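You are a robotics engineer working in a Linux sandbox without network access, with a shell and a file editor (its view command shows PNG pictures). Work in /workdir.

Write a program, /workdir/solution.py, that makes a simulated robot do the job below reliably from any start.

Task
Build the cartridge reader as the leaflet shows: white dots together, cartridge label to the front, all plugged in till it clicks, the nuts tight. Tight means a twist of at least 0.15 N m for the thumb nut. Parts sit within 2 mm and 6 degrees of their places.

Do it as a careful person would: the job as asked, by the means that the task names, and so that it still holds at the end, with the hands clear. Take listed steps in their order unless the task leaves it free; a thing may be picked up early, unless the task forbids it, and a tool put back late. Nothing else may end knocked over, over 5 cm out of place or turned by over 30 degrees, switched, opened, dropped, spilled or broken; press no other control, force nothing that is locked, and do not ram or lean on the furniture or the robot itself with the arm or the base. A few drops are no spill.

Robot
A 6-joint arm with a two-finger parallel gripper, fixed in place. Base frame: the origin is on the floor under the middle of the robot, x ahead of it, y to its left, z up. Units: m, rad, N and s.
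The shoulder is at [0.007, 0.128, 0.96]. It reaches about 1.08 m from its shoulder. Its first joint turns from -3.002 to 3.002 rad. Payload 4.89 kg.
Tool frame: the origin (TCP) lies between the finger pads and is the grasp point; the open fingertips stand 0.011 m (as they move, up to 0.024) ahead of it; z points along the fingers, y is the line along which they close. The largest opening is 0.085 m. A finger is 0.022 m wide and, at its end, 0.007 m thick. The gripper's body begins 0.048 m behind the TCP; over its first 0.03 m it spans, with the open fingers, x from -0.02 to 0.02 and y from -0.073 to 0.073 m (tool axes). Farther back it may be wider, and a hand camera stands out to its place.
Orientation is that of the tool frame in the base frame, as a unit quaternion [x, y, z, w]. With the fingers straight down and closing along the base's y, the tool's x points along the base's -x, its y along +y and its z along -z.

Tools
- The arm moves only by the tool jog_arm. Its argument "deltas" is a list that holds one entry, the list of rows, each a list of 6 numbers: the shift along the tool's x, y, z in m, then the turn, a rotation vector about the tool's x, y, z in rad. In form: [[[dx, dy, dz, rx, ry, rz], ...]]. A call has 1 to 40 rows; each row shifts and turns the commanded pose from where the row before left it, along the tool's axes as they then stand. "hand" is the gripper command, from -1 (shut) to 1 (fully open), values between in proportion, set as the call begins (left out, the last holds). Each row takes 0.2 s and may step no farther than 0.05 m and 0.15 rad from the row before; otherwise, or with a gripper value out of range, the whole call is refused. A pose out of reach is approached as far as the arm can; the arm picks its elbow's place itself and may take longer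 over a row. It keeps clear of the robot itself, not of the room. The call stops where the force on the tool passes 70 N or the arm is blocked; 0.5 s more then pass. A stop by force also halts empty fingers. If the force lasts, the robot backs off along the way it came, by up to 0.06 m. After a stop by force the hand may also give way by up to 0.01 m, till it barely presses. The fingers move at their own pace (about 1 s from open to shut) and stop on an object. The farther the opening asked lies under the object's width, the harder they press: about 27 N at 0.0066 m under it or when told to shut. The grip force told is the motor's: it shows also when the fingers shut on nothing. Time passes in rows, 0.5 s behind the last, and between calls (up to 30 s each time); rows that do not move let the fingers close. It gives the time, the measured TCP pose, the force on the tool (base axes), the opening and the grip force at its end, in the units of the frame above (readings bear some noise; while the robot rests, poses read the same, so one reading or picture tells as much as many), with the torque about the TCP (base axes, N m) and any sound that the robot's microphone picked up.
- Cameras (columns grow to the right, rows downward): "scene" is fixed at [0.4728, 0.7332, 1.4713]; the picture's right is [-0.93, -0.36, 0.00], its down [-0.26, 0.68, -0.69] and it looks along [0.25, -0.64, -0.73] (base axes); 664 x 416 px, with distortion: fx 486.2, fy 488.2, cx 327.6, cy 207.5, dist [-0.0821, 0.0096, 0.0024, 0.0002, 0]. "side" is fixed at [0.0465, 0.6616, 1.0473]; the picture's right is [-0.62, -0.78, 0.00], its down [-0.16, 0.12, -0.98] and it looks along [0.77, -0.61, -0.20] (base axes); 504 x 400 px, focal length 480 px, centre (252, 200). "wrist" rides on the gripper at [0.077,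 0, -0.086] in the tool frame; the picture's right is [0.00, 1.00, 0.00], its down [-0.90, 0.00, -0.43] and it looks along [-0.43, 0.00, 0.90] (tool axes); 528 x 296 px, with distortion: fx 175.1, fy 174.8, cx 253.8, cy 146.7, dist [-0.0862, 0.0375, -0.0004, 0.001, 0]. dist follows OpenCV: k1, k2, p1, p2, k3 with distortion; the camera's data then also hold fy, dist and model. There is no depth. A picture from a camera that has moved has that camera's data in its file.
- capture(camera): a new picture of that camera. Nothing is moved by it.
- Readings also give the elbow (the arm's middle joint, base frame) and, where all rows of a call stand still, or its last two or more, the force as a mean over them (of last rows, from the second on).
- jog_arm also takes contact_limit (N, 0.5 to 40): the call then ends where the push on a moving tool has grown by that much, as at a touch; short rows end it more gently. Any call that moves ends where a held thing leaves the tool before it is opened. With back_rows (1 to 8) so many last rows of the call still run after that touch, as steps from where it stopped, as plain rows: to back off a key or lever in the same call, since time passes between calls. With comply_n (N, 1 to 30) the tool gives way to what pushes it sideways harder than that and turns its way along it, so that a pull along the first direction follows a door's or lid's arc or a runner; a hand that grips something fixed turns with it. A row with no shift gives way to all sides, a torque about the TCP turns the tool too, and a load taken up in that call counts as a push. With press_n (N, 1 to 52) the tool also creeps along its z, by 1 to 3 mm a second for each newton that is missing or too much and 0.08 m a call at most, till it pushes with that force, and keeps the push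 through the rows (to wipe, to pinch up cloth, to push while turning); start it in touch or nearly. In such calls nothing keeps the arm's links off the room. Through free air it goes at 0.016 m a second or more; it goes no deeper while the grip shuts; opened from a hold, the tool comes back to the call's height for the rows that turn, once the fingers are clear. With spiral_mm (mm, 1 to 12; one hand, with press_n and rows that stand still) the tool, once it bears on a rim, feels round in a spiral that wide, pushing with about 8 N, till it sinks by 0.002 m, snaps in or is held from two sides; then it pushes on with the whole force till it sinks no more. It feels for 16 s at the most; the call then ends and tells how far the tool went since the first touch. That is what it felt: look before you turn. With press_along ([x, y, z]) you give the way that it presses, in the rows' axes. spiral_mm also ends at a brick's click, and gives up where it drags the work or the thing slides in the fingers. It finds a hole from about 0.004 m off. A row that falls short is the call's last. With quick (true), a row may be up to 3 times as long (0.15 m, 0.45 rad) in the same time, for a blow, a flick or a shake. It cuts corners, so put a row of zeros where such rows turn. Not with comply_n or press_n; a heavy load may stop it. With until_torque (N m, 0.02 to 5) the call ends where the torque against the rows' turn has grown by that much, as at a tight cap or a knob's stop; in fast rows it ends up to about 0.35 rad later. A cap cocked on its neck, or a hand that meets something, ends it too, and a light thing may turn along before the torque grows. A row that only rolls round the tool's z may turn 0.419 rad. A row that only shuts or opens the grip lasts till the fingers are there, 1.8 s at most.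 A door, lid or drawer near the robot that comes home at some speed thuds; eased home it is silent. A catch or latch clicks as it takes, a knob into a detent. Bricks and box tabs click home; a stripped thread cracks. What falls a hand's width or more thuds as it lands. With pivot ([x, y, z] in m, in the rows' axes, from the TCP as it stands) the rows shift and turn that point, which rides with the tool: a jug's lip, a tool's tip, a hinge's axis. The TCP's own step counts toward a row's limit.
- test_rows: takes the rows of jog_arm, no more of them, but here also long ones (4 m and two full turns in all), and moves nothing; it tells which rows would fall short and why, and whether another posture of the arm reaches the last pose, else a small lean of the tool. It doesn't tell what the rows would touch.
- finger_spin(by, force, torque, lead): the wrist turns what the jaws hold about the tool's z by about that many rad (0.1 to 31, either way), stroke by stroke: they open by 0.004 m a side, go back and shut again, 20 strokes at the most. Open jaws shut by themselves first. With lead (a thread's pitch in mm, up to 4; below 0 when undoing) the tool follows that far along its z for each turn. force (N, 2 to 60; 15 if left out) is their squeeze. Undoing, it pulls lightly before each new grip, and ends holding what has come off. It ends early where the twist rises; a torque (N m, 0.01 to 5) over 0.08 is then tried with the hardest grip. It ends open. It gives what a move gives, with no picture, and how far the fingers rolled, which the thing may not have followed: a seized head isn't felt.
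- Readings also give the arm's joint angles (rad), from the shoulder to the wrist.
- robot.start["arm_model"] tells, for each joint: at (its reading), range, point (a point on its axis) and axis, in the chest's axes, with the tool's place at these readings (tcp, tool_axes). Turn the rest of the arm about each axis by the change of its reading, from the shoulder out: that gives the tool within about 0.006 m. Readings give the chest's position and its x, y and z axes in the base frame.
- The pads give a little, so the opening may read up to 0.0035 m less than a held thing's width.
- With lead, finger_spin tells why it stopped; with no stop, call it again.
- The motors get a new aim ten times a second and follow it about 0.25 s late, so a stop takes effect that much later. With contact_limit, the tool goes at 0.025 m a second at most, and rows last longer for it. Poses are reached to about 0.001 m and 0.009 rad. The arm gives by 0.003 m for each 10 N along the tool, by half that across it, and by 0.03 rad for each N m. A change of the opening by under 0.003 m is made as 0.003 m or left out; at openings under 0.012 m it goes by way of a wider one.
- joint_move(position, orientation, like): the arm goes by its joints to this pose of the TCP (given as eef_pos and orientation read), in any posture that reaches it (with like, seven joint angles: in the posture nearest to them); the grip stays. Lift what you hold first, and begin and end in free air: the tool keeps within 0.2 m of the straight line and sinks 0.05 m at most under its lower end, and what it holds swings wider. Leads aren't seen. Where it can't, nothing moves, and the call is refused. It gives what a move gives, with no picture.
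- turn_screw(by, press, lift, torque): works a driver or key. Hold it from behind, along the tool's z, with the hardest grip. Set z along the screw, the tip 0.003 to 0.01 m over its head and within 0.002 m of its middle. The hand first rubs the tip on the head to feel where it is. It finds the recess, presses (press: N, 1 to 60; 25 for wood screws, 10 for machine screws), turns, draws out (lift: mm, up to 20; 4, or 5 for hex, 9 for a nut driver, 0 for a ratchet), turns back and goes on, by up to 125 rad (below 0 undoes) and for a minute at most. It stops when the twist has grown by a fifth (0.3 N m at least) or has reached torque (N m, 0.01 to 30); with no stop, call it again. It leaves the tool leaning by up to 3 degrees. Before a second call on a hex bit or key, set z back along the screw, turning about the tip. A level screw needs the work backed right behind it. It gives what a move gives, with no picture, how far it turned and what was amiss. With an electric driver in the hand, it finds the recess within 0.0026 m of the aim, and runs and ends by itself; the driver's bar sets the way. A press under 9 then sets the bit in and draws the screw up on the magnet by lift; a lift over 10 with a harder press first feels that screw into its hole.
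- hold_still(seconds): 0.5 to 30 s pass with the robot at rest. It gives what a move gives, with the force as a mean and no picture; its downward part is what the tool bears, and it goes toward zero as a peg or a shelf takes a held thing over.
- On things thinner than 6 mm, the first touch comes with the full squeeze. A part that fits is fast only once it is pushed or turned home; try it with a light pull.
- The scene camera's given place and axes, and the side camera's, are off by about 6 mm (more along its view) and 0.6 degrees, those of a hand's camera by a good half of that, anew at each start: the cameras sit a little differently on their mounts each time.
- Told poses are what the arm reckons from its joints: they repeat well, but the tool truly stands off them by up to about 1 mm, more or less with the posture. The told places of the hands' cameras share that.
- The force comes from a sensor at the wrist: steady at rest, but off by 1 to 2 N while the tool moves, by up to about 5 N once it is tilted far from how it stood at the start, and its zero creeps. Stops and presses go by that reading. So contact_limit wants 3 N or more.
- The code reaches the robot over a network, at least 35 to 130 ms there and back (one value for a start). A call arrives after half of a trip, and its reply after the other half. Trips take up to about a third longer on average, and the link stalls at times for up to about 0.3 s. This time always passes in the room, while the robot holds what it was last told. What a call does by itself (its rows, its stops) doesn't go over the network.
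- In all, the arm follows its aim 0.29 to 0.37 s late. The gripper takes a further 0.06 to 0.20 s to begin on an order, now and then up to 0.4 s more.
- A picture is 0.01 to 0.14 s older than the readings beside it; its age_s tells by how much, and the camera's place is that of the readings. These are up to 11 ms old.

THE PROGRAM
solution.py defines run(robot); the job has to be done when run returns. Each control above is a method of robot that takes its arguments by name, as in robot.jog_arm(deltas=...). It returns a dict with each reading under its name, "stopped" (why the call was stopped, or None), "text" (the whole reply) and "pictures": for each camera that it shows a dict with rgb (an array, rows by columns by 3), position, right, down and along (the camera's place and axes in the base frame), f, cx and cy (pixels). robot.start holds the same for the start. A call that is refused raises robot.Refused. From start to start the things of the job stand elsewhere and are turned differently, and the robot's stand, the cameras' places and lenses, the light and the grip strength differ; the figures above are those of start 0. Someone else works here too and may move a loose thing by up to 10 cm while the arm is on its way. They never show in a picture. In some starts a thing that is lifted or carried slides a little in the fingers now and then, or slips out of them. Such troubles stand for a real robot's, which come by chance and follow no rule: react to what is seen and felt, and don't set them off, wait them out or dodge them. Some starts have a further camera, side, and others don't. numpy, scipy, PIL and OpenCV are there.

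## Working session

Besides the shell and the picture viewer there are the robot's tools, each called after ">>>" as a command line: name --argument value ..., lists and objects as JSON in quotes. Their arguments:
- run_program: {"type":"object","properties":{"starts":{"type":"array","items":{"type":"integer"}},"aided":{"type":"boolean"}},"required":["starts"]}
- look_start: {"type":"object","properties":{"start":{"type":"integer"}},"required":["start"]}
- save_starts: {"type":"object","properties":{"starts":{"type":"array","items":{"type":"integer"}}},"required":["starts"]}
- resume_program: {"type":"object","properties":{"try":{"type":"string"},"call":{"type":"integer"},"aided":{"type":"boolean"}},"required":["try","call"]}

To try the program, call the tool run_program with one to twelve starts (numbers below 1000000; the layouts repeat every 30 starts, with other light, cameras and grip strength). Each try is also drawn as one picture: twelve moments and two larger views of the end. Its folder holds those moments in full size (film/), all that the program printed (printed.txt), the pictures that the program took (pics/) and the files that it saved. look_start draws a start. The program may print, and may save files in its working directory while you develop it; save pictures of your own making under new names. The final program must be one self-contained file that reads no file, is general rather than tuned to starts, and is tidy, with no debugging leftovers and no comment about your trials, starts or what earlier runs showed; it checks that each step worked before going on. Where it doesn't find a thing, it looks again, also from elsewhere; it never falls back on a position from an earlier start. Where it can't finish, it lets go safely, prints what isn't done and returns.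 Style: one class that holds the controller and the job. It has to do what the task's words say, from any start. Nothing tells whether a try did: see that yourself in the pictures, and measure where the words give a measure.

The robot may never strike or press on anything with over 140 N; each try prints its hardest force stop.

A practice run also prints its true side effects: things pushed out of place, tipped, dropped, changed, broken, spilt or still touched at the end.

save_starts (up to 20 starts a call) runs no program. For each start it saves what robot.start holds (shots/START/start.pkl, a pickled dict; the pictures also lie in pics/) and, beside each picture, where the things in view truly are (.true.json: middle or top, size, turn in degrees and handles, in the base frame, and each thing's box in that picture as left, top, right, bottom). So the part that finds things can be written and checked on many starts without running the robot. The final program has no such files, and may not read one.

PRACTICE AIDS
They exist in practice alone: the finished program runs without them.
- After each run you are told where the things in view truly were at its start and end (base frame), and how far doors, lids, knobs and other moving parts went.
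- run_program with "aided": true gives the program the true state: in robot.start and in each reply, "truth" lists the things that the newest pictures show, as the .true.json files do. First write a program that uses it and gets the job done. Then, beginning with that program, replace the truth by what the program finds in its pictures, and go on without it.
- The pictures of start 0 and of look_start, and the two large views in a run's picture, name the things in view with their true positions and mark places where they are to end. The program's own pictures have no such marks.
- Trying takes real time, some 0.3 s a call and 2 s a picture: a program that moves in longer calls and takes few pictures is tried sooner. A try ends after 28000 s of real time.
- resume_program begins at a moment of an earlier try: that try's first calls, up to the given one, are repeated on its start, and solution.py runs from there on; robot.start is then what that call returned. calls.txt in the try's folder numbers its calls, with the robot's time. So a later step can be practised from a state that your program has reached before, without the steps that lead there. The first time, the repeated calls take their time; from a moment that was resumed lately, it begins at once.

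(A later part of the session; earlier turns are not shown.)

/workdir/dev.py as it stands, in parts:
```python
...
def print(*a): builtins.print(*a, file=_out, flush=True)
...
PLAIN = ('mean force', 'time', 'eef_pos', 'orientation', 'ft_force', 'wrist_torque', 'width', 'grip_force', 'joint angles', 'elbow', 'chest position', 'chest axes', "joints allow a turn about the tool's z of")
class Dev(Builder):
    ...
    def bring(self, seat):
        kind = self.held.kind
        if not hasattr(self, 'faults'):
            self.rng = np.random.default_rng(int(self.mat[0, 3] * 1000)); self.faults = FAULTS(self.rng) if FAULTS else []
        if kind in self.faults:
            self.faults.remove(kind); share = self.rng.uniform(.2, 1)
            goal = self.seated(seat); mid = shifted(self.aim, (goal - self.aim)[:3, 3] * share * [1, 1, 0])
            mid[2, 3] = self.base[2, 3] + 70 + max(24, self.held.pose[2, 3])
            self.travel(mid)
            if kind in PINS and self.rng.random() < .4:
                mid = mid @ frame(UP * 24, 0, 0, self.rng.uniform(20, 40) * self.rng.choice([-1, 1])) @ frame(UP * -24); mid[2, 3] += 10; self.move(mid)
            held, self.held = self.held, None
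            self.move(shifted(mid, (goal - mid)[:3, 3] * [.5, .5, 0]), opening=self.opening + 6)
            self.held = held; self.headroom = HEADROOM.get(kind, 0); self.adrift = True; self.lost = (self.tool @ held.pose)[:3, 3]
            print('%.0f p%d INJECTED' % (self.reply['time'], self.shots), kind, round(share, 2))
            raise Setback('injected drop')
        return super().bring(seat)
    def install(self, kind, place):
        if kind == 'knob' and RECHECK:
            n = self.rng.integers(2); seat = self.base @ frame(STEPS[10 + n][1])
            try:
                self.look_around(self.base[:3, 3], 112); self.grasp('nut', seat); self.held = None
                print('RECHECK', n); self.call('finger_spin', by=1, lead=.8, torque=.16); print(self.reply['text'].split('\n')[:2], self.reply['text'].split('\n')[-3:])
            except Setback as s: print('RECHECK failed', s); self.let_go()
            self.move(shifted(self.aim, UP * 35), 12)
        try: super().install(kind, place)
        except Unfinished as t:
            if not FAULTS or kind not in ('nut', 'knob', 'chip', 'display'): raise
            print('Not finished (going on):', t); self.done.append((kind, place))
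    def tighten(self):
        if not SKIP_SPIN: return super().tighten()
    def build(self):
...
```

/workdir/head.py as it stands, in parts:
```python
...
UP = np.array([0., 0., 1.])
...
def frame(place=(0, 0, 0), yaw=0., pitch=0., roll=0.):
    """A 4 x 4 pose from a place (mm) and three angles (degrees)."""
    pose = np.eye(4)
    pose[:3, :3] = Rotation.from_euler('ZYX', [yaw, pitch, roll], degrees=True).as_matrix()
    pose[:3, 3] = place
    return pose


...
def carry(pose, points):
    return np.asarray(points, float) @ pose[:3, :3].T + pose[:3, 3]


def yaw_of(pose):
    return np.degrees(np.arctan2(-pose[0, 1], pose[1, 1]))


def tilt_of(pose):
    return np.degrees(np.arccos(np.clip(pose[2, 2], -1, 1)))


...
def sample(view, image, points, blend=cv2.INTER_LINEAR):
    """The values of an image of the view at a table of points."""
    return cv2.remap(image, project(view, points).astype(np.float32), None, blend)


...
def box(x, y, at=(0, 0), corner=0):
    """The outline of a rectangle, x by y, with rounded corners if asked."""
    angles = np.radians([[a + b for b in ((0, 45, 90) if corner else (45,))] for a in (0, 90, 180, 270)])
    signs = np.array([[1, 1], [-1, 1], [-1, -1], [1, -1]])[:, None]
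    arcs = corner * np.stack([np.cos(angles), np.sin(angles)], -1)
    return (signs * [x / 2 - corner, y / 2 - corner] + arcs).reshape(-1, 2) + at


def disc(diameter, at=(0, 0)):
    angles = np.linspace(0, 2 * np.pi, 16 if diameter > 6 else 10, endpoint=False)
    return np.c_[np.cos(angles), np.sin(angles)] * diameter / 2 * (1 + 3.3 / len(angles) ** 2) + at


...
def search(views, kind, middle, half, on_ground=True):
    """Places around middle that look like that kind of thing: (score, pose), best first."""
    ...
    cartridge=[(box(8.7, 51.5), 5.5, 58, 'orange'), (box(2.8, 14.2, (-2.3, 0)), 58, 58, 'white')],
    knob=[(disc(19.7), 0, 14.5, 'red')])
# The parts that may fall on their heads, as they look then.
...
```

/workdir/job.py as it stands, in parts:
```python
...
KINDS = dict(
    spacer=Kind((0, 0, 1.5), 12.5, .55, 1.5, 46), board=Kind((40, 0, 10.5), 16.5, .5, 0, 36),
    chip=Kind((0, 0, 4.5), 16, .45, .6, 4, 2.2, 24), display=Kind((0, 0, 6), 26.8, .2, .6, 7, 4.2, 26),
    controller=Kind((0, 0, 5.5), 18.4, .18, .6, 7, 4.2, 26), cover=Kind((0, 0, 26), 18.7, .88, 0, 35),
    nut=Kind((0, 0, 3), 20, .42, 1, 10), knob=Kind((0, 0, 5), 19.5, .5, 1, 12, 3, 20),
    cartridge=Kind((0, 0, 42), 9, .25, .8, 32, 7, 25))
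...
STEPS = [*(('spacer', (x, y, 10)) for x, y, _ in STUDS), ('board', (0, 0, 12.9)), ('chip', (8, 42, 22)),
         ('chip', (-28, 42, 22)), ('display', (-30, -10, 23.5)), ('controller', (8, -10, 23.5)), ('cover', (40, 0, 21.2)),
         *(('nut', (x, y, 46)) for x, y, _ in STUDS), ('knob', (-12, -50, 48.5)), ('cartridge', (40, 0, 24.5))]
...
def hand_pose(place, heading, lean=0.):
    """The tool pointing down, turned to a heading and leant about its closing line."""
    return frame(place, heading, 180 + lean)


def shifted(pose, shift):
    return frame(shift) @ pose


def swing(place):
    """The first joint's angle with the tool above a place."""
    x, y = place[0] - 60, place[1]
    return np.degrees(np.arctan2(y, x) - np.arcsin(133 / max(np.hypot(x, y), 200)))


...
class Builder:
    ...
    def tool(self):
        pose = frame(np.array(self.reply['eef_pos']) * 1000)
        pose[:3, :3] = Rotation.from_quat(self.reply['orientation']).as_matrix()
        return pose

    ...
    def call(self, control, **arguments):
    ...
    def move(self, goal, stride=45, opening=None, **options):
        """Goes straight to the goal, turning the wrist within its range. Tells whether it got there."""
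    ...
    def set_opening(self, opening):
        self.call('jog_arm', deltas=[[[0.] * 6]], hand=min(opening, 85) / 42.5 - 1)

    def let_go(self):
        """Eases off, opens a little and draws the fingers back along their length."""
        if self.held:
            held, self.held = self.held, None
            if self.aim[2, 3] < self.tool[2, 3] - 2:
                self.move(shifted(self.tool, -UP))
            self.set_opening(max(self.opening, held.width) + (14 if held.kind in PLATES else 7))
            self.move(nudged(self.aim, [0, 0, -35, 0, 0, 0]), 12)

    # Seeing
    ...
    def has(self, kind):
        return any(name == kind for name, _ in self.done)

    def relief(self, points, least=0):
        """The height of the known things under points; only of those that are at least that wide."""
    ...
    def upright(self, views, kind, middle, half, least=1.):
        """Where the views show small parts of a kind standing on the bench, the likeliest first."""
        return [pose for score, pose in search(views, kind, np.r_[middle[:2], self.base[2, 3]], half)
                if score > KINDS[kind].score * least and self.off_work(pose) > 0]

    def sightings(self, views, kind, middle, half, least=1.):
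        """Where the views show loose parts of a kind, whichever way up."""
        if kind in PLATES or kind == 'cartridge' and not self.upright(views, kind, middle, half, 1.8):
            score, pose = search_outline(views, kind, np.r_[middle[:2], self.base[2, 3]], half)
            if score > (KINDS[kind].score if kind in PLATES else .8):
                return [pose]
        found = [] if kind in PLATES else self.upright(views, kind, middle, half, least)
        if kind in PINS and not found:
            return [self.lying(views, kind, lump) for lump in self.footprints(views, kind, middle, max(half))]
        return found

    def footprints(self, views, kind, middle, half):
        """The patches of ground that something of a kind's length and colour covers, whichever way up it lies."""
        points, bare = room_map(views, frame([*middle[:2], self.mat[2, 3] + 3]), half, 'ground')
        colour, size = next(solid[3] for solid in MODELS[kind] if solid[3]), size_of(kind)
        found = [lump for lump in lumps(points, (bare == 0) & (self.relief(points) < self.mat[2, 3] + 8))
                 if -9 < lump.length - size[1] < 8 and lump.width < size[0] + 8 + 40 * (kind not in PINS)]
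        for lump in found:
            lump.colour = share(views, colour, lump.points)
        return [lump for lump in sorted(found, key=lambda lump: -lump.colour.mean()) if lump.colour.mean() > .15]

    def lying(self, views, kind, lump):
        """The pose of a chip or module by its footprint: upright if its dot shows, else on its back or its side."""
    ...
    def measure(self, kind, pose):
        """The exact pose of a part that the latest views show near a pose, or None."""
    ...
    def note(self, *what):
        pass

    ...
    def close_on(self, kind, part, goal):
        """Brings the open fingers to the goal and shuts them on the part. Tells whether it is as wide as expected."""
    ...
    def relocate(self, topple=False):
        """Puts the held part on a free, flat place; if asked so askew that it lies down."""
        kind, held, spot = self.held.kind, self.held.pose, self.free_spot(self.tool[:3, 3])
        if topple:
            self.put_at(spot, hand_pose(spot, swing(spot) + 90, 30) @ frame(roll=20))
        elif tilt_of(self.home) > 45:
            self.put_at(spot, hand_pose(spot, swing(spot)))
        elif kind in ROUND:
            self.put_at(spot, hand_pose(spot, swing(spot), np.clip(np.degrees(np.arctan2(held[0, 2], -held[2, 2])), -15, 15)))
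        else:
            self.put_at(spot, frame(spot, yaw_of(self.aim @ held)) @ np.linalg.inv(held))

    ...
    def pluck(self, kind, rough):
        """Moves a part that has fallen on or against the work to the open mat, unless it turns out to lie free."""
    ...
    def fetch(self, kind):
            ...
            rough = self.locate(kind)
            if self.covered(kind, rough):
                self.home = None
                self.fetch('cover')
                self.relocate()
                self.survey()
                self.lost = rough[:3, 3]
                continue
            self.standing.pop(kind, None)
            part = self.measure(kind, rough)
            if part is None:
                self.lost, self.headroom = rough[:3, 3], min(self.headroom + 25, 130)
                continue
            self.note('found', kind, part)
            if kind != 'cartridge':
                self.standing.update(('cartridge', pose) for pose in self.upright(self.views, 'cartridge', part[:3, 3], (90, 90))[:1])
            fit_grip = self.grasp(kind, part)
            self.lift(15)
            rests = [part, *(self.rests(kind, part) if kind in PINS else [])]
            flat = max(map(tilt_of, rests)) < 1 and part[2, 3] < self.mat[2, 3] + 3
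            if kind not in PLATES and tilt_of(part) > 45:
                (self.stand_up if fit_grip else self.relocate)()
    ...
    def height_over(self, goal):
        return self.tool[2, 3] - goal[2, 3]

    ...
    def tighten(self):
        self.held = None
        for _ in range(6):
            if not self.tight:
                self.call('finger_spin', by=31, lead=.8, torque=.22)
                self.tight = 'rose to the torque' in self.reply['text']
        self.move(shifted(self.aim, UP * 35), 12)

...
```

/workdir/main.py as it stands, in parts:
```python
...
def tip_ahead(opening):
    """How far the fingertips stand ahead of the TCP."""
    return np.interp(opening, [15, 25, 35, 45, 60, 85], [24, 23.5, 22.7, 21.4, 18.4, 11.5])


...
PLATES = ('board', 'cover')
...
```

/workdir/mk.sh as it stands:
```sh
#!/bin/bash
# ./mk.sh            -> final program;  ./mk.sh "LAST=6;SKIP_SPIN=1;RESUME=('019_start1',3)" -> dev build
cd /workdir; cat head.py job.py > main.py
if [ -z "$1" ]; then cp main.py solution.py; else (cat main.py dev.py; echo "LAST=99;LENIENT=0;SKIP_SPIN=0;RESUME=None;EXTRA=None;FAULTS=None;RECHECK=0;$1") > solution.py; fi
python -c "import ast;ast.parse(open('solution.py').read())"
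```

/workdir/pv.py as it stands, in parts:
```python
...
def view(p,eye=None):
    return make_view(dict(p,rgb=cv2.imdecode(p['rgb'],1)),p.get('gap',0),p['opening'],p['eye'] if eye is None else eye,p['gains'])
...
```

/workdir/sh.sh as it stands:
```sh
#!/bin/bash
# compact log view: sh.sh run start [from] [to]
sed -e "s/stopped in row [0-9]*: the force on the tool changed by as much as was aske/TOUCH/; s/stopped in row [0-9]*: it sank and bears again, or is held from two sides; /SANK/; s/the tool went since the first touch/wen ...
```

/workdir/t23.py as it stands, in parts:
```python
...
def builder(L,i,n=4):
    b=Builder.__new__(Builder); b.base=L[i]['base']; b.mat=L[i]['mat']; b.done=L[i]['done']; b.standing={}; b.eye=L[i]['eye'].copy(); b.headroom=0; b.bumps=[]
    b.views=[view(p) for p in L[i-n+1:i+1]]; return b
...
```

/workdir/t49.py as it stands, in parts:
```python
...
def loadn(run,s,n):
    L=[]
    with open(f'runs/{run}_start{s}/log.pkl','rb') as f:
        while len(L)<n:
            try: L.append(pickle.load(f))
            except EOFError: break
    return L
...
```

View /workdir/v/a.png

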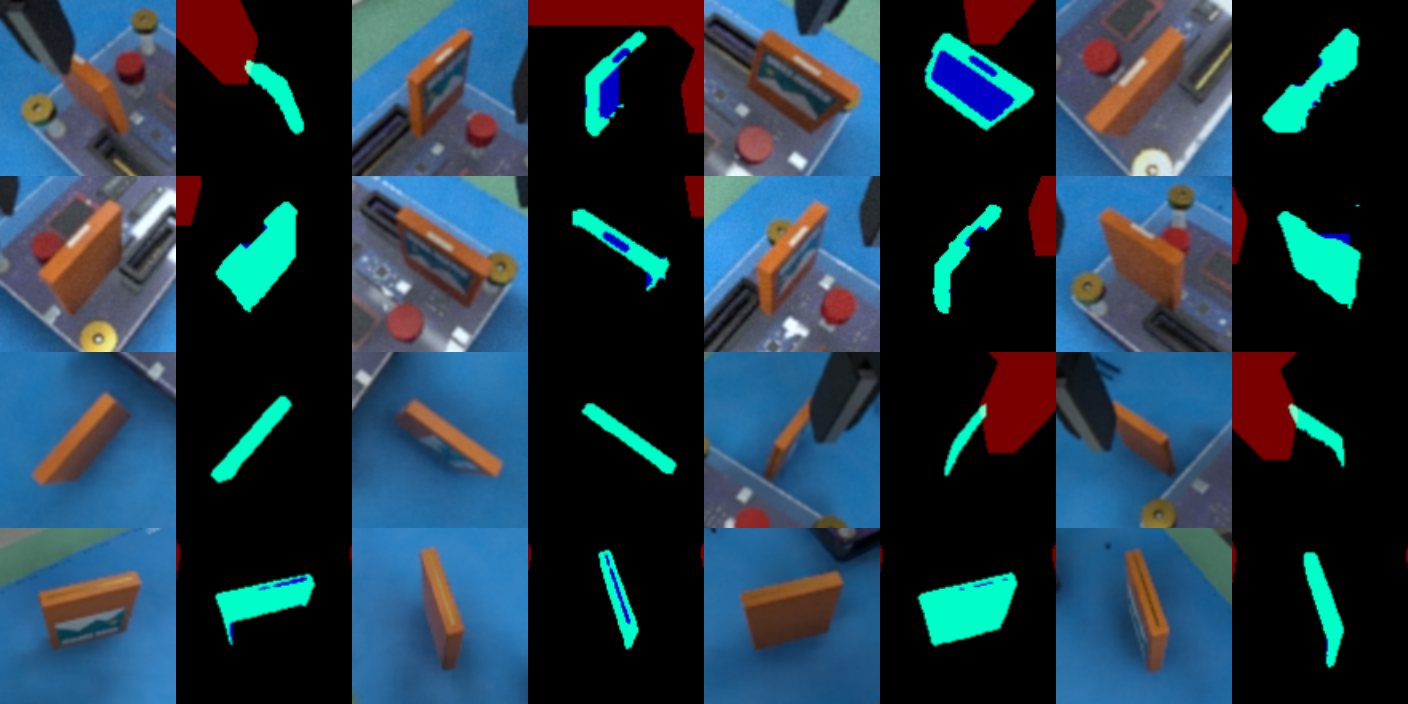

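```bash
cd /workdir; export OPENBLAS_NUM_THREADS=1; python - <<'E'
import re
h=open('head.py').read()
h=h.replace("""    knob=[(disc(19.7), 0, 14.5, 'red')])""","""    knob=[(disc(19.7), 0, 14.5, 'red')],
    edge=[(box(8.7, 52), 0, 55, 'orange')])""")
open('head.py','w').write(h)
j=open('job.py').read()
j=j.replace("""            return [self.lying(views, kind, lump) for lump in self.footprints(views, kind, middle, max(half))]
        return found
""","""            return [self.lying(views, kind, lump) for lump in self.footprints(views, kind, middle, max(half))]
        return self.on_edge(views, middle, half) if kind == 'cartridge' and not found else found

    def on_edge(self, views, middle, half):
        \"\"\"Where the views show the cartridge standing on any of its edges, on the mat or on the work.\"\"\"
        found = [pair for level in (self.mat[2, 3], self.relief(self.base[:3, 3], 100))
                 for pair in search(views, 'edge', np.r_[middle[:2], level], half, False)]
        score, pose = max(found, key=lambda pair: pair[0], default=(0, self.base))
        self.note('edge', 'cartridge', pose, str(round(score, 2)))
        face = carry(pose, [[(0, y, z) for y in (-12, 0, 12) for z in (15, 25, 35)]])
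        sides = [carry(np.linalg.inv(pose), view.told[:3, 3])[0] for view in views]
        label = [sample(view, view.rgb[..., 1] - view.rgb[..., 0], face).mean() for view in views]
        return [pose @ frame(yaw=180 * (np.cov(sides, label)[0, 1] > 0))] * (score > .3)
""")
j=j.replace("""            self.standing.pop(kind, None)
            part = self.measure(kind, rough)
""","""            self.standing.pop(kind, None)
            if kind == 'cartridge' and tilt_of(rough) < 45 and not self.upright(self.views, kind, rough[:3, 3], (9, 9), .5):
                self.pluck(kind, rough)
                continue
            part = self.measure(kind, rough)
""")
j=j.replace("hand_pose(spot, swing(spot) + 90, 30) @ frame(roll=20))","hand_pose(spot, swing(spot) + 90, 30) @ frame(roll=np.copysign(20, held[1, 0])))")
open('job.py','w').write(j)
E
./mk.sh; cat > t55.py <<'E'
from t49 import *
for run,s,idx in (('037',93,(196,200,210)),('037',94,(200,204,214)),('037',83,(253,248,244,231,263))):
  L=loadn(run,s,max(idx)+4)
  for i in idx:
    b=builder(L,i+3)
    T=[t for p in L[i:i+4] for t in p['truth'] if t['name']=='game cartridge']
    if not T: continue
    t=T[0]; c=np.array(t['centre'])*1000
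    print(s,i,(c-b.base[:3,3]).round(),t['yaw'],t['tilt'])
    mid=L[i]['tool'][:3,3]
    print('  upright',[round(x[0],2) for x in search(b.views,'cartridge',np.r_[mid[:2],b.base[2,3]],(120,120))])
    for p in b.on_edge(b.views,mid,(120,120)): print('   edge',(carry(p,UP*28)-c).round(1),round(yaw_of(p)))
    for p in b.sightings(b.views,'cartridge',mid,(120,120)): print('   sight',(carry(p,UP*28)-c).round(1),round(yaw_of(p)),round(tilt_of(p)))
for run,s,i in (('037',93,204),('037',94,208),('037',83,257),('037',83,1)):
    L=loadn(run,s,i+7); b=builder(L,max(i+5,30) if i>5 else i+5) if i>5 else b
    views=[view(p) for p in L[i:i+6]]
    t=[t for p in L[i:i+6] for t in p['truth'] if t['name']=='game cartridge'][0]; c=np.array(t['centre'])*1000
    print('survey',s,i)
    for p in b.sightings(views,'cartridge',carry(b.base,[-10,0,0]),(220,460)): print('   sight',(carry(p,UP*28)-c).round(1),round(yaw_of(p)),round(tilt_of(p)))
E
python t55.py
```

```text
93 196 [ 23. -47.  76.] -89.0 0
  upright []
     note ['edge', 'cartridge', '0.86']
   edge [ 1.9  0.1 -2.5] 0
     note ['edge', 'cartridge', '0.86']
   sight [ 1.9  0.1 -2.5] 0 0
93 200 [ 23. -47.  76.] -89.0 0
  upright []
     note ['edge', 'cartridge', '0.7']
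   edge [ 0.9  1.1 -2.5] 0
     note ['edge', 'cartridge', '0.7']
   sight [ 0.9  1.1 -2.5] 0 0
93 210 [ 23. -47.  76.] -89.0 0
  upright []
     note ['edge', 'cartridge', '0.85']
   edge [ 1.4  0.8 -2.5] 0
     note ['edge', 'cartridge', '0.85']
   sight [ 1.4  0.8 -2.5] 0 0
94 200 [   4. -142.   27.] 97.0 90
  upright []
     note ['edge', 'cartridge', '0.54']
   edge [ 1.3 21.5  0.8] 180
     note ['edge', 'cartridge', '0.54']
   sight [ 1.3 21.5  0.8] 180 0
94 204 [   4. -142.   27.] 97.0 90
  upright []
     note ['edge', 'cartridge', '0.75']
   edge [1.2 1.2 0.8] 180
     note ['edge', 'cartridge', '0.75']
   sight [1.2 1.2 0.8] 180 0
94 214 [   4. -142.   27.] 97.0 90
  upright []
     note ['edge', 'cartridge', '0.54']
   edge [ 0.8 22.   0.8] 180
     note ['edge', 'cartridge', '0.54']
   sight [ 0.8 22.   0.8] 180 0
83 253 [-95. 149.  29.] -105.0 180
  upright []
     note ['edge', 'cartridge', '0.66']
   edge [ 0.5  0.4 -0.6] 160
     note ['edge', 'cartridge', '0.66']
   sight [ 0.5  0.4 -0.6] 160 0
83 248 [ -59. -189.    4.] -90.0 90
  upright []
     note ['edge', 'cartridge', '0.45']
   edge [ 6.4 -5.  24.4] 90
   sight [-0.1  0.5  2. ] 1 94
83 244 [ -59. -189.    4.] -90.0 90
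  upright []
     note ['edge', 'cartridge', '0.46']
   edge [-4.9  3.9 24.4] 90
   sight [-1.2  0.6  2.6] -1 87
83 231 [ -51. -263.   29.] -90.0 0
  upright [0.28]
     note ['edge', 'cartridge', '0.68']
   edge [ 0.5 -0.3 -0.6] 0
   sight [ 0.5  0.9 -0.6] 0 0
83 263 [-95. 149.  29.] -105.0 180
  upright []
     note ['edge', 'cartridge', '0.46']
   edge [ 12.3 -28.4  -0.6] 60
     note ['edge', 'cartridge', '0.46']
   sight [ 12.3 -28.4  -0.6] 60 0
survey 93 204
     note ['edge', 'cartridge', '0.74']
   sight [ 0.3 -0.1 -2.5] 0 0
survey 94 208
     note ['edge', 'cartridge', '0.49']
   sight [-37.5  41.7  46. ] 10 0
survey 83 257
     note ['edge', 'cartridge', '0.49']
   sight [-0.1  1.5 -0.6] 170 0
survey 83 1
   sight [ 4.4 -5.2 -0.6] 0 0
```

```bash
cd /workdir; ./sh.sh 037 85 | grep -n -B8 -A10 "pop" | head -75 | cut -c1-190; echo ======; ./sh.sh 037 93 | grep -B8 -A12 "pop" | cut -c1-190; echo =====; ./sh.sh 037 91 | grep -B16 -A22 "board: it wouldn" | cut -c1-190
```

```text
93-447 p96 gripped chip [585. 164.5 747.3] yaw 0.9 tilt 0.0 | err [-0. 0.5 -0.7] yaw -0 true tilt 0 15.9 16.0 [0. 0. 0. 0. 0. 0.]
94-447 p97 first chip [0.2 0.1] True
95-453 p98 slide chip [ 0.1 0.1 0. -0. 0. 0. ]
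96- 456 #321 {lim: 4} [607.9 78.7 794.9] [0.6, 0.6, 0.6] [-0.08, 0.1, 0.05] w15.9 ['TOUCH']
97-456 p98 touch chip [ 0.2 -0.1 -1.4 0.1 -0.1 0. ]
98- 458 #322 {P: 13} [608.2 78.8 794.3] [-2.6, 0.9, 13.2] [-0.06, 0.17, 0.03] w15.9 []
99-458 p98 pressed chip [ 0.1 -0.4 -0.8 0.2 -0.1 0. ]
100- 461 #323 {P: 24} [607.9 79. 793.5] [-6.4, 0.5, 25.0] [0.01, 0.11, 0.01] w15.9 ['heard: snap']
101: 462 #324 {} [607.9 79.3 794.8] [0.2, 0.4, 1.1] [-0.05, 0.02, 0.04] w15.9 ['heard: pop']
102-474 p102 track base board [0.04 0.07 0.09] 0.1
103-474 p102 sits chip [607.8 78.7 770.8] yaw 0.1 tilt 0.0 | err [-0.2 0.7 -1.2] yaw 0 true tilt 0 [0.1 0.3 1.5 0. ]
104- NOT ACCEPTED 1.5 [(array([-28., 42., 29.]), -90.0, 0), (array([ 8., 42., 27.]), -90.0, 0)]
105-482 p102 gripped chip [607.8 78.7 770.8] yaw 0.1 tilt 0.0 | err [-0.2 0.7 -1.2] yaw 0 true tilt 0 15.9 16.0 [ -0. -0. 0. 0. -0. 180.]
106-482 p103 first chip [-0.1 -0.5] True
107- 485 #341 {P: 24} [608. 79.3 793.4] [-6.4, 0.7, 24.9] [0.0, 0.21, 0.04] w15.9 ['heard: snap']
108: 486 #342 {} [607.9 79.2 795.1] [0.4, -0.3, 0.0] [0.06, 0.06, 0.04] w15.9 ['heard: pop']
109-499 p107 track base board [-0.12 0.08 -0.02] 0.0
110-499 p107 sits chip [607.8 78.9 770.7] yaw 0.1 tilt 0.0 | err [-0.2 0.9 -1.3] yaw 0 true tilt 0 [0.2 0.4 1.4 0. ]
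111- NOT ACCEPTED 1.4 [(array([-28., 41., 29.]), -90.0, 0), (array([ 8., 41., 27.]), -90.0, 0)]
112-511 p107 gripped chip [607.8 78.9 770.7] yaw 0.1 tilt 0.0 | err [-0.2 0.9 -1.3] yaw 0 true tilt 0 15.9 16.0 [ 0. 0. 0. 0. 0. 180.]
113-511 p108 first chip [-0.2 -0.4] True
114- 513 #359 {P: 24} [607.7 79. 793.3] [-5.1, 0.3, 21.9] [0.02, 0.14, 0.03] w15.9 []
115- 516 #360 {P: 30} [607.9 78.9 792.9] [-8.0, 0.6, 29.6] [-0.01, -0.08, 0.05] w15.9 ['heard: snap']
116: 517 #361 {} [607.9 78.9 794.1] [1.3, -0.1, 0.2] [0.01, 0.1, 0.04] w15.9 ['heard: pop']
117-530 p112 track base board [ 0.16 -0.15 0.01] 0.3
118-530 p112 sits chip [608.1 78.5 771. ] yaw 0.1 tilt 0.0 | err [ 0.1 0.5 -1. ] yaw 0 true tilt 0 [ 0.3 0.2 1.7 -0. ]
119- NOT ACCEPTED 1.7 [(array([-28., 42., 29.]), -90.0, 0), (array([ 8., 42., 27.]), -90.0, 0)]
120-542 p112 gripped chip [608.1 78.5 771. ] yaw 0.1 tilt 0.0 | err [ 0.1 0.5 -1. ] yaw 0 true tilt 0 15.9 16.0 [ 0. 0. 0. 0. 0. 180.]
121-542 p113 first chip [-0.1 -0. ] True
122- 544 #378 {P: 24} [608.3 78.4 793.3] [-6.7, 1.3, 24.6] [-0.07, 0.15, 0.01] w15.9 ['heard: snap']
123: 545 #379 {} [608.3 78.3 794.5] [0.1, 0.1, -0.6] [0.0, 0.01, 0.04] w15.9 ['heard: pop']
124-558 p117 track base board [ 0.2 -0.06 -0.13] 0.3
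125-558 p117 sits chip [608.4 78.5 770.9] yaw -0.0 tilt 0.0 | err [ 0.4 0.5 -1.1] yaw -0 true tilt 0 [0.3 0.2 1.6 0. ]
126- NOT ACCEPTED 1.6 [(array([-28., 42., 29.]), -90.0, 0), (array([ 8., 42., 27.]), -90.0, 0)]
127-570 p117 gripped chip [608.4 78.5 770.9] yaw -0.0 tilt 0.0 | err [ 0.4 0.5 -1.1] yaw -0 true tilt 0 15.9 16.0 [ 0. 0. 0. 0. 0. 180.]
128-570 p118 first chip [-0.3 0.1] True
129- 573 #396 {P: 24} [608.3 78.2 793.4] [-6.3, 0.9, 24.4] [-0.02, 0.2, 0.02] w15.9 ['heard: snap']
130: 574 #397 {} [608.5 78.4 794.5] [0.0, -0.3, 0.1] [0.05, -0.01, 0.04] w15.9 ['heard: pop']
131-587 p122 track base board [0.07 0.03 0.01] 0.4
132-587 p122 sits chip [608. 78.5 771.1] yaw 0.0 tilt 0.0 | err [-0. 0.5 -0.9] yaw 0 true tilt 0 [-0.2 0.2 1.8 -0. ]
133- NOT ACCEPTED 1.8 [(array([-28., 42., 29.]), -90.0, 0), (array([ 8., 42., 27.]), -90.0, 0)]
134-600 p122 gripped chip [608. 78.5 771.1] yaw 0.0 tilt 0.0 | err [-0. 0.5 -0.9] yaw 0 true tilt 0 15.9 16.0 [ 0. 0. 0. 0. -0. 180.]
135-600 p123 first chip [-0.3 0.1] True
136- 602 #415 {P: 24} [608.5 78.5 794.4] [-5.9, 0.6, 25.3] [0.02, 0.21, 0.05] w15.9 ['heard: snap']
137-616 p127 track base board [-0.02 0.04 -0.02] 0.4
138-616 p127 sits chip [608.1 78.6 770.1] yaw -0.0 tilt 0.0 | err [0.1 0.6 0.1] yaw -0 true tilt 0 [-0.1 0.2 0.8 -0. ]
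139-616 p127 done chip [608.2 78.4 769.3] yaw -0.0 tilt 0.0 | err [ 0.2 0.4 -0.7] yaw -0 true tilt 0
140-== step 8 after call 428 time 616 cpu 36
======
427 p96 gripped chip [513.6 -16.1 747.2] yaw 101.8 tilt 0.0 | err [-0.4 -0.1 -0.8] yaw -0 true tilt 0 16.1 16.0 [ 0. 0. 0. 0. 0. 180.]
427 p97 first chip [ 0. -0.1] True
436 p98 slide chip [-0. -0.1 0. -0. 0. 0. ]
 438 #319 {lim: 4} [607.1 127.5 794.7] [-0.1, 0.8, 1.0] [-0.1, 0.0, -0.02] w16.1 ['TOUCH']
438 p98 touch chip [-0.2 -0.3 -1.5 0.2 0. -0.1]
 440 #320 {P: 13} [607.5 127.6 794.2] [0.0, 1.6, 11.8] [-0.06, 0.06, -0.01] w16.1 []
440 p98 pressed chip [-0.1 0.1 -1. -0.2 0.1 -0.1]
 443 #321 {P: 24} [607.6 127.7 793.2] [-3.4, 1.9, 23.8] [-0.07, 0.13, -0.02] w16.1 ['heard: snap']
 444 #322 {} [607.9 127.8 794.4] [0.1, 0.5, 4.4] [-0.02, 0.05, 0.01] w16.1 ['heard: pop']
456 p102 track base board [-0.01 0.07 0.05] 0.0
456 p102 sits chip [607.5 127.9 770.9] yaw 0.1 tilt 0.0 | err [-0.5 -0.1 -1.1] yaw 0 true tilt 0 [0.2 0.2 1.6 0. ]
 NOT ACCEPTED 1.6 [(array([ 8., 42., 27.]), -90.0, 0), (array([-27., 42., 29.]), -90.0, 0)]
469 p102 gripped chip [607.5 127.9 770.9] yaw 0.1 tilt 0.0 | err [-0.5 -0.1 -1.1] yaw 0 true tilt 0 16.1 16.0 [ -0. 0. 0. 0. 0. 180.]
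469 p103 first chip [-0.1 0.1] True
 471 #340 {P: 24} [607.6 128.3 793.5] [-5.9, 0.7, 24.7] [-0.11, 0.2, -0.02] w16.1 ['heard: snap']
484 p107 track base board [ 0.02 0.17 -0.14] 0.2
484 p107 sits chip [607.7 127.9 770. ] yaw -0.1 tilt 0.0 | err [-0.3 -0.1 -0. ] yaw -0 true tilt 0 [ 0.2 0. 0.7 -0. ]
484 p107 done chip [607.5 127.9 769.3] yaw -0.1 tilt 0.0 | err [-0.5 -0.1 -0.7] yaw -0 true tilt 0
== step 8 after call 353 time 484 cpu 30
493 p111 found display [488.8 341.7 749. ] yaw -167.2 tilt 0.0 | err [-0.2 -0.3 -1. ] yaw 1 true tilt 0
506 p111 gripped display [488.8 341.7 749. ] yaw -167.2 tilt 0.0 | err [-0.2 -0.3 -1. ] yaw 1 true tilt 0 26.8 26.8 [ 0. 0. 0. 0. -0. 180.]
=====
531 p105 gripped board [799.4 251.3 770.2] yaw 0.0 tilt 0.2 | err [-0.6 0.3 -0.8] yaw 0 true tilt 0 16.1 16.5 [ 0. 0. 0. 0. 0. -0.]
540 p106 slide board [ 0.3 -0.3 -5.8 0. -3.4 -0.1]
 544 #372 {lim: 4} [776.8 36.9 798.3] [0.2, -1.0, 0.2] [0.16, 0.0, 0.02] w16.1 ['stopped in row 10: the force on the tool changed by as much as was ask']
544 p106 touch board 3.7
 546 #373 {P: 8} [776.9 36.8 798.1] [-1.5, -0.7, 6.7] [0.15, 0.06, 0.03] w16.1 []
546 p106 plain board [ 0.2 -0.3 -3.5 0.4 0.6 -0. ]
547 p106 touch board 3.5
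 549 #375 {P: 11} [776.9 36.8 798.1] [-1.9, -0.5, 8.8] [0.14, 0.11, 0.02] w16.1 []
549 p106 plain board [ 0. 0.2 -3.5 -0. 0. -0. ]
550 p106 touch board 3.5
 553 #377 {P: 14} [777. 36.8 798. ] [-3.1, -0.3, 12.8] [0.12, 0.16, 0.03] w16.1 []
553 p106 plain board [ 0. 0.1 -3.4 -0. 0. -0. ]
 554 #378 {lim: 4} [777. 36.8 798.2] [0.8, -1.2, 1.0] [0.18, 0.07, 0.02] w16.1 ['TOUCH']
554 p106 touch board 3.6
 556 #379 {P: 17} [777.1 36.8 797.9] [-3.4, -0.5, 15.0] [0.14, 0.2, 0.02] w16.1 []
556 p106 plain board [ 0. 0.1 -3.3 -0. 0. -0. ]
Another try at the board: it wouldn't go into its place.
570 p110 track base [ 0.64 -0.11 0.08] 0.4
570 p110 track base board [ 0.1 -0.1 0.01] -0.1
570 p110 sits board [735.2 36.2 783.1] yaw 0.0 tilt 0.1 | err [-0.8 0.2 -0.9] yaw 0 true tilt 0 [ 0. -0. -0.1 0. ]
570 p110 done board [735.2 36.3 783.2] yaw 0.0 tilt 0.0 | err [-0.8 0.3 -0.8] yaw 0 true tilt 0
== step 6 after call 392 time 570 cpu 32
579 p114 found chip [684.4 186.7 747.6] yaw 0.1 tilt 0.0 | err [-0.6 0.7 -0.4] yaw 0 true tilt 0
588 p114 gripped chip [684.4 186.7 747.6] yaw 0.1 tilt 0.0 | err [-0.6 0.7 -0.4] yaw 0 true tilt 0 16.1 16.0 [-0. 0. 0. -0. 0. 0.]
588 p115 first chip [-0.1 -0.2] True
594 p116 slide chip [-0.1 -0.1 -0. -0. -0. 0. ]
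 597 #413 {lim: 4} [743.1 77.4 795.4] [0.1, -1.5, 0.4] [0.24, 0.01, 0.01] w16.1 ['TOUCH']
597 p116 touch chip [ 0.3 0. -1.2 0. -0.2 -0.1]
 600 #414 {P: 13} [743.6 77.5 795. ] [-2.8, -1.1, 12.8] [0.27, 0.03, -0.03] w16.1 []
600 p116 pressed chip [ 0.2 -0.5 -0.8 0.2 -0.1 -0.1]
 602 #415 {P: 24} [743.8 77.8 793.9] [-7.3, -1.4, 25.0] [0.3, 0.16, -0.02] w16.1 ['heard: snap']
615 p120 track base board [-0.29 -0.43 0.07] -0.1
615 p120 sits chip [742.9 78. 769.8] yaw 0.1 tilt 0.0 | err [-0.1 0. -0.2] yaw 0 true tilt 0 [0.1 0.2 0.1 0. ]
615 p120 done chip [742.8 77.8 769.7] yaw 0.1 tilt 0.0 | err [-0.2 -0.2 -0.3] yaw 0 true tilt 0
== step 7 after call 428 time 615 cpu 34
624 p124 found chip [581.8 185.2 747.6] yaw -71.9 tilt 0.0 | err [-0.2 0.2 -0.4] yaw 0 true tilt 0
635 p124 gripped chip [581.8 185.2 747.6] yaw -71.9 tilt 0.0 | err [-0.2 0.2 -0.4] yaw 0 true tilt 0 16.1 16.0 [ 0. 0. 0. 0. -0. 0.]
635 p125 first chip [-0.1 0.4] True
642 p126 slide chip [-0. 0.4 -0. 0. 0. 0. ]
```

```bash
cd /workdir; export OPENBLAS_NUM_THREADS=1; python - <<'E'
j=open('job.py').read()
j=j.replace("""            if self.aim[2, 3] < self.tool[2, 3] - 2:
                self.move(shifted(self.tool, -UP))
""","""            while self.reply['ft_force'][2] > 6 and self.height_over(self.aim) > 1:
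                self.move(shifted(self.aim, UP * .3 * self.reply['ft_force'][2]))
                self.note('eased', held.kind, self.tool[2, 3], self.reply['ft_force'])
""")
j=j.replace("""            self.set_opening(max(self.opening, held.width) + (14 if held.kind in PLATES else 7))
""","""            self.set_opening(max(self.opening, held.width) + (14 if held.kind in PLATES else 7))
            self.note('opened', held.kind, self.tool[2, 3], self.reply['ft_force'])
""")
open('job.py','w').write(j)
d=open('dev.py').read()
a=d.index("            n = self.rng.integers(2)"); b=d.index("            except Setback as s: print('RECHECK failed'")
d=d[:a]+"""            seat = self.base @ frame(STEPS[10][1])
            try:
                self.bumps = []; part = frame(seat[:3, 3], swing(seat[:3, 3]) - 90)
                self.close_on('nut', part, part @ hand_pose(KINDS['nut'].tips + UP * tip_ahead(20), 90)); self.held = None
                for torque in (.15, .2, .3):
                    self.call('finger_spin', by=1, lead=.8, torque=torque); print('RECHECK', torque, [t for t in self.reply['text'].split('\\n') if t.split(':')[0] not in PLAIN])
"""+d[b:]
d=d.replace("if not SKIP_SPIN: return super().tighten()","if not SKIP_SPIN or RECHECK and not self.has('nut'): return super().tighten()")
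d=d.replace("share = self.rng.uniform(.2, 1)","share = self.rng.uniform(.05, .9)")
open('dev.py','w').write(d)
E
./mk.sh "SKIP_SPIN=1;RECHECK=1;FAULTS=lambda r:['cartridge']*2"; grep -n "spin" runs/037_start85/out.txt | head -5 | cut -c1-400
```

```text
(no output)
```

```bash
cd /workdir; grep -n "finger" runs/037_start85/out.txt | head -5 | cut -c1-400; ls runs/037_start85 | head -30; grep -n finger_spin runs/037_start85/calls.txt | head -3 | cut -c1-600; df -h /workdir | tail -1; du -sh runs
```

```text
196:    939 #614 finger {'by': 31, 'lead': 0.8, 'torque': 0.22} [687.9 111.1 818.9] [-0.2, -0.1, 0.2] [0.04, -0.01, 0.03] w31.6 ['fingers rolled: 17.802', 'strokes: 7']
197:    1000 #615 finger {'by': 31, 'lead': 0.8, 'torque': 0.22} [687.4 111.  817.8] [-0.1, 0.3, 0.4] [-0.03, 0.01, 0.03] w31.6 ['fingers rolled: 15.708', 'strokes: 6']
198:    1035 #616 finger {'by': 31, 'lead': 0.8, 'torque': 0.22} [687.6 111.3 817.2] [0.1, -0.1, -0.4] [0.04, 0.02, 0.03] w31.6 ['fingers rolled: 4.451', 'strokes: 4', 'stopped: the twist at the wrist rose to the torque asked for']
211:    1140 #648 finger {'by': 31, 'lead': 0.8, 'torque': 0.22} [583.4 111.4 818.9] [0.5, 0.4, -0.7] [-0.03, 0.08, 0.04] w29.6 ['fingers rolled: 17.802', 'strokes: 7']
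212:    1202 #649 finger {'by': 31, 'lead': 0.8, 'torque': 0.22} [584.  111.3 817.1] [0.2, 0.8, 0.0] [-0.09, 0.04, 0.04] w29.6 ['fingers rolled: 15.708', 'strokes: 6']
calls.txt
film
film.png
log.pkl
out.txt
pics
printed.txt
solution.py
state0.pkl
state1.pkl
state10.pkl
state11.pkl
state12.pkl
state13.pkl
state14.pkl
state15.pkl
state16.pkl
state2.pkl
state3.pkl
state4.pkl
state5.pkl
state6.pkl
state7.pkl
state8.pkl
state9.pkl
614:614 938.9 s finger_spin
615:615 1000.2 s finger_spin
616:616 1035.4 s finger_spin
/dev/vda        252G   18G   64G  23% /
17G	runs
```

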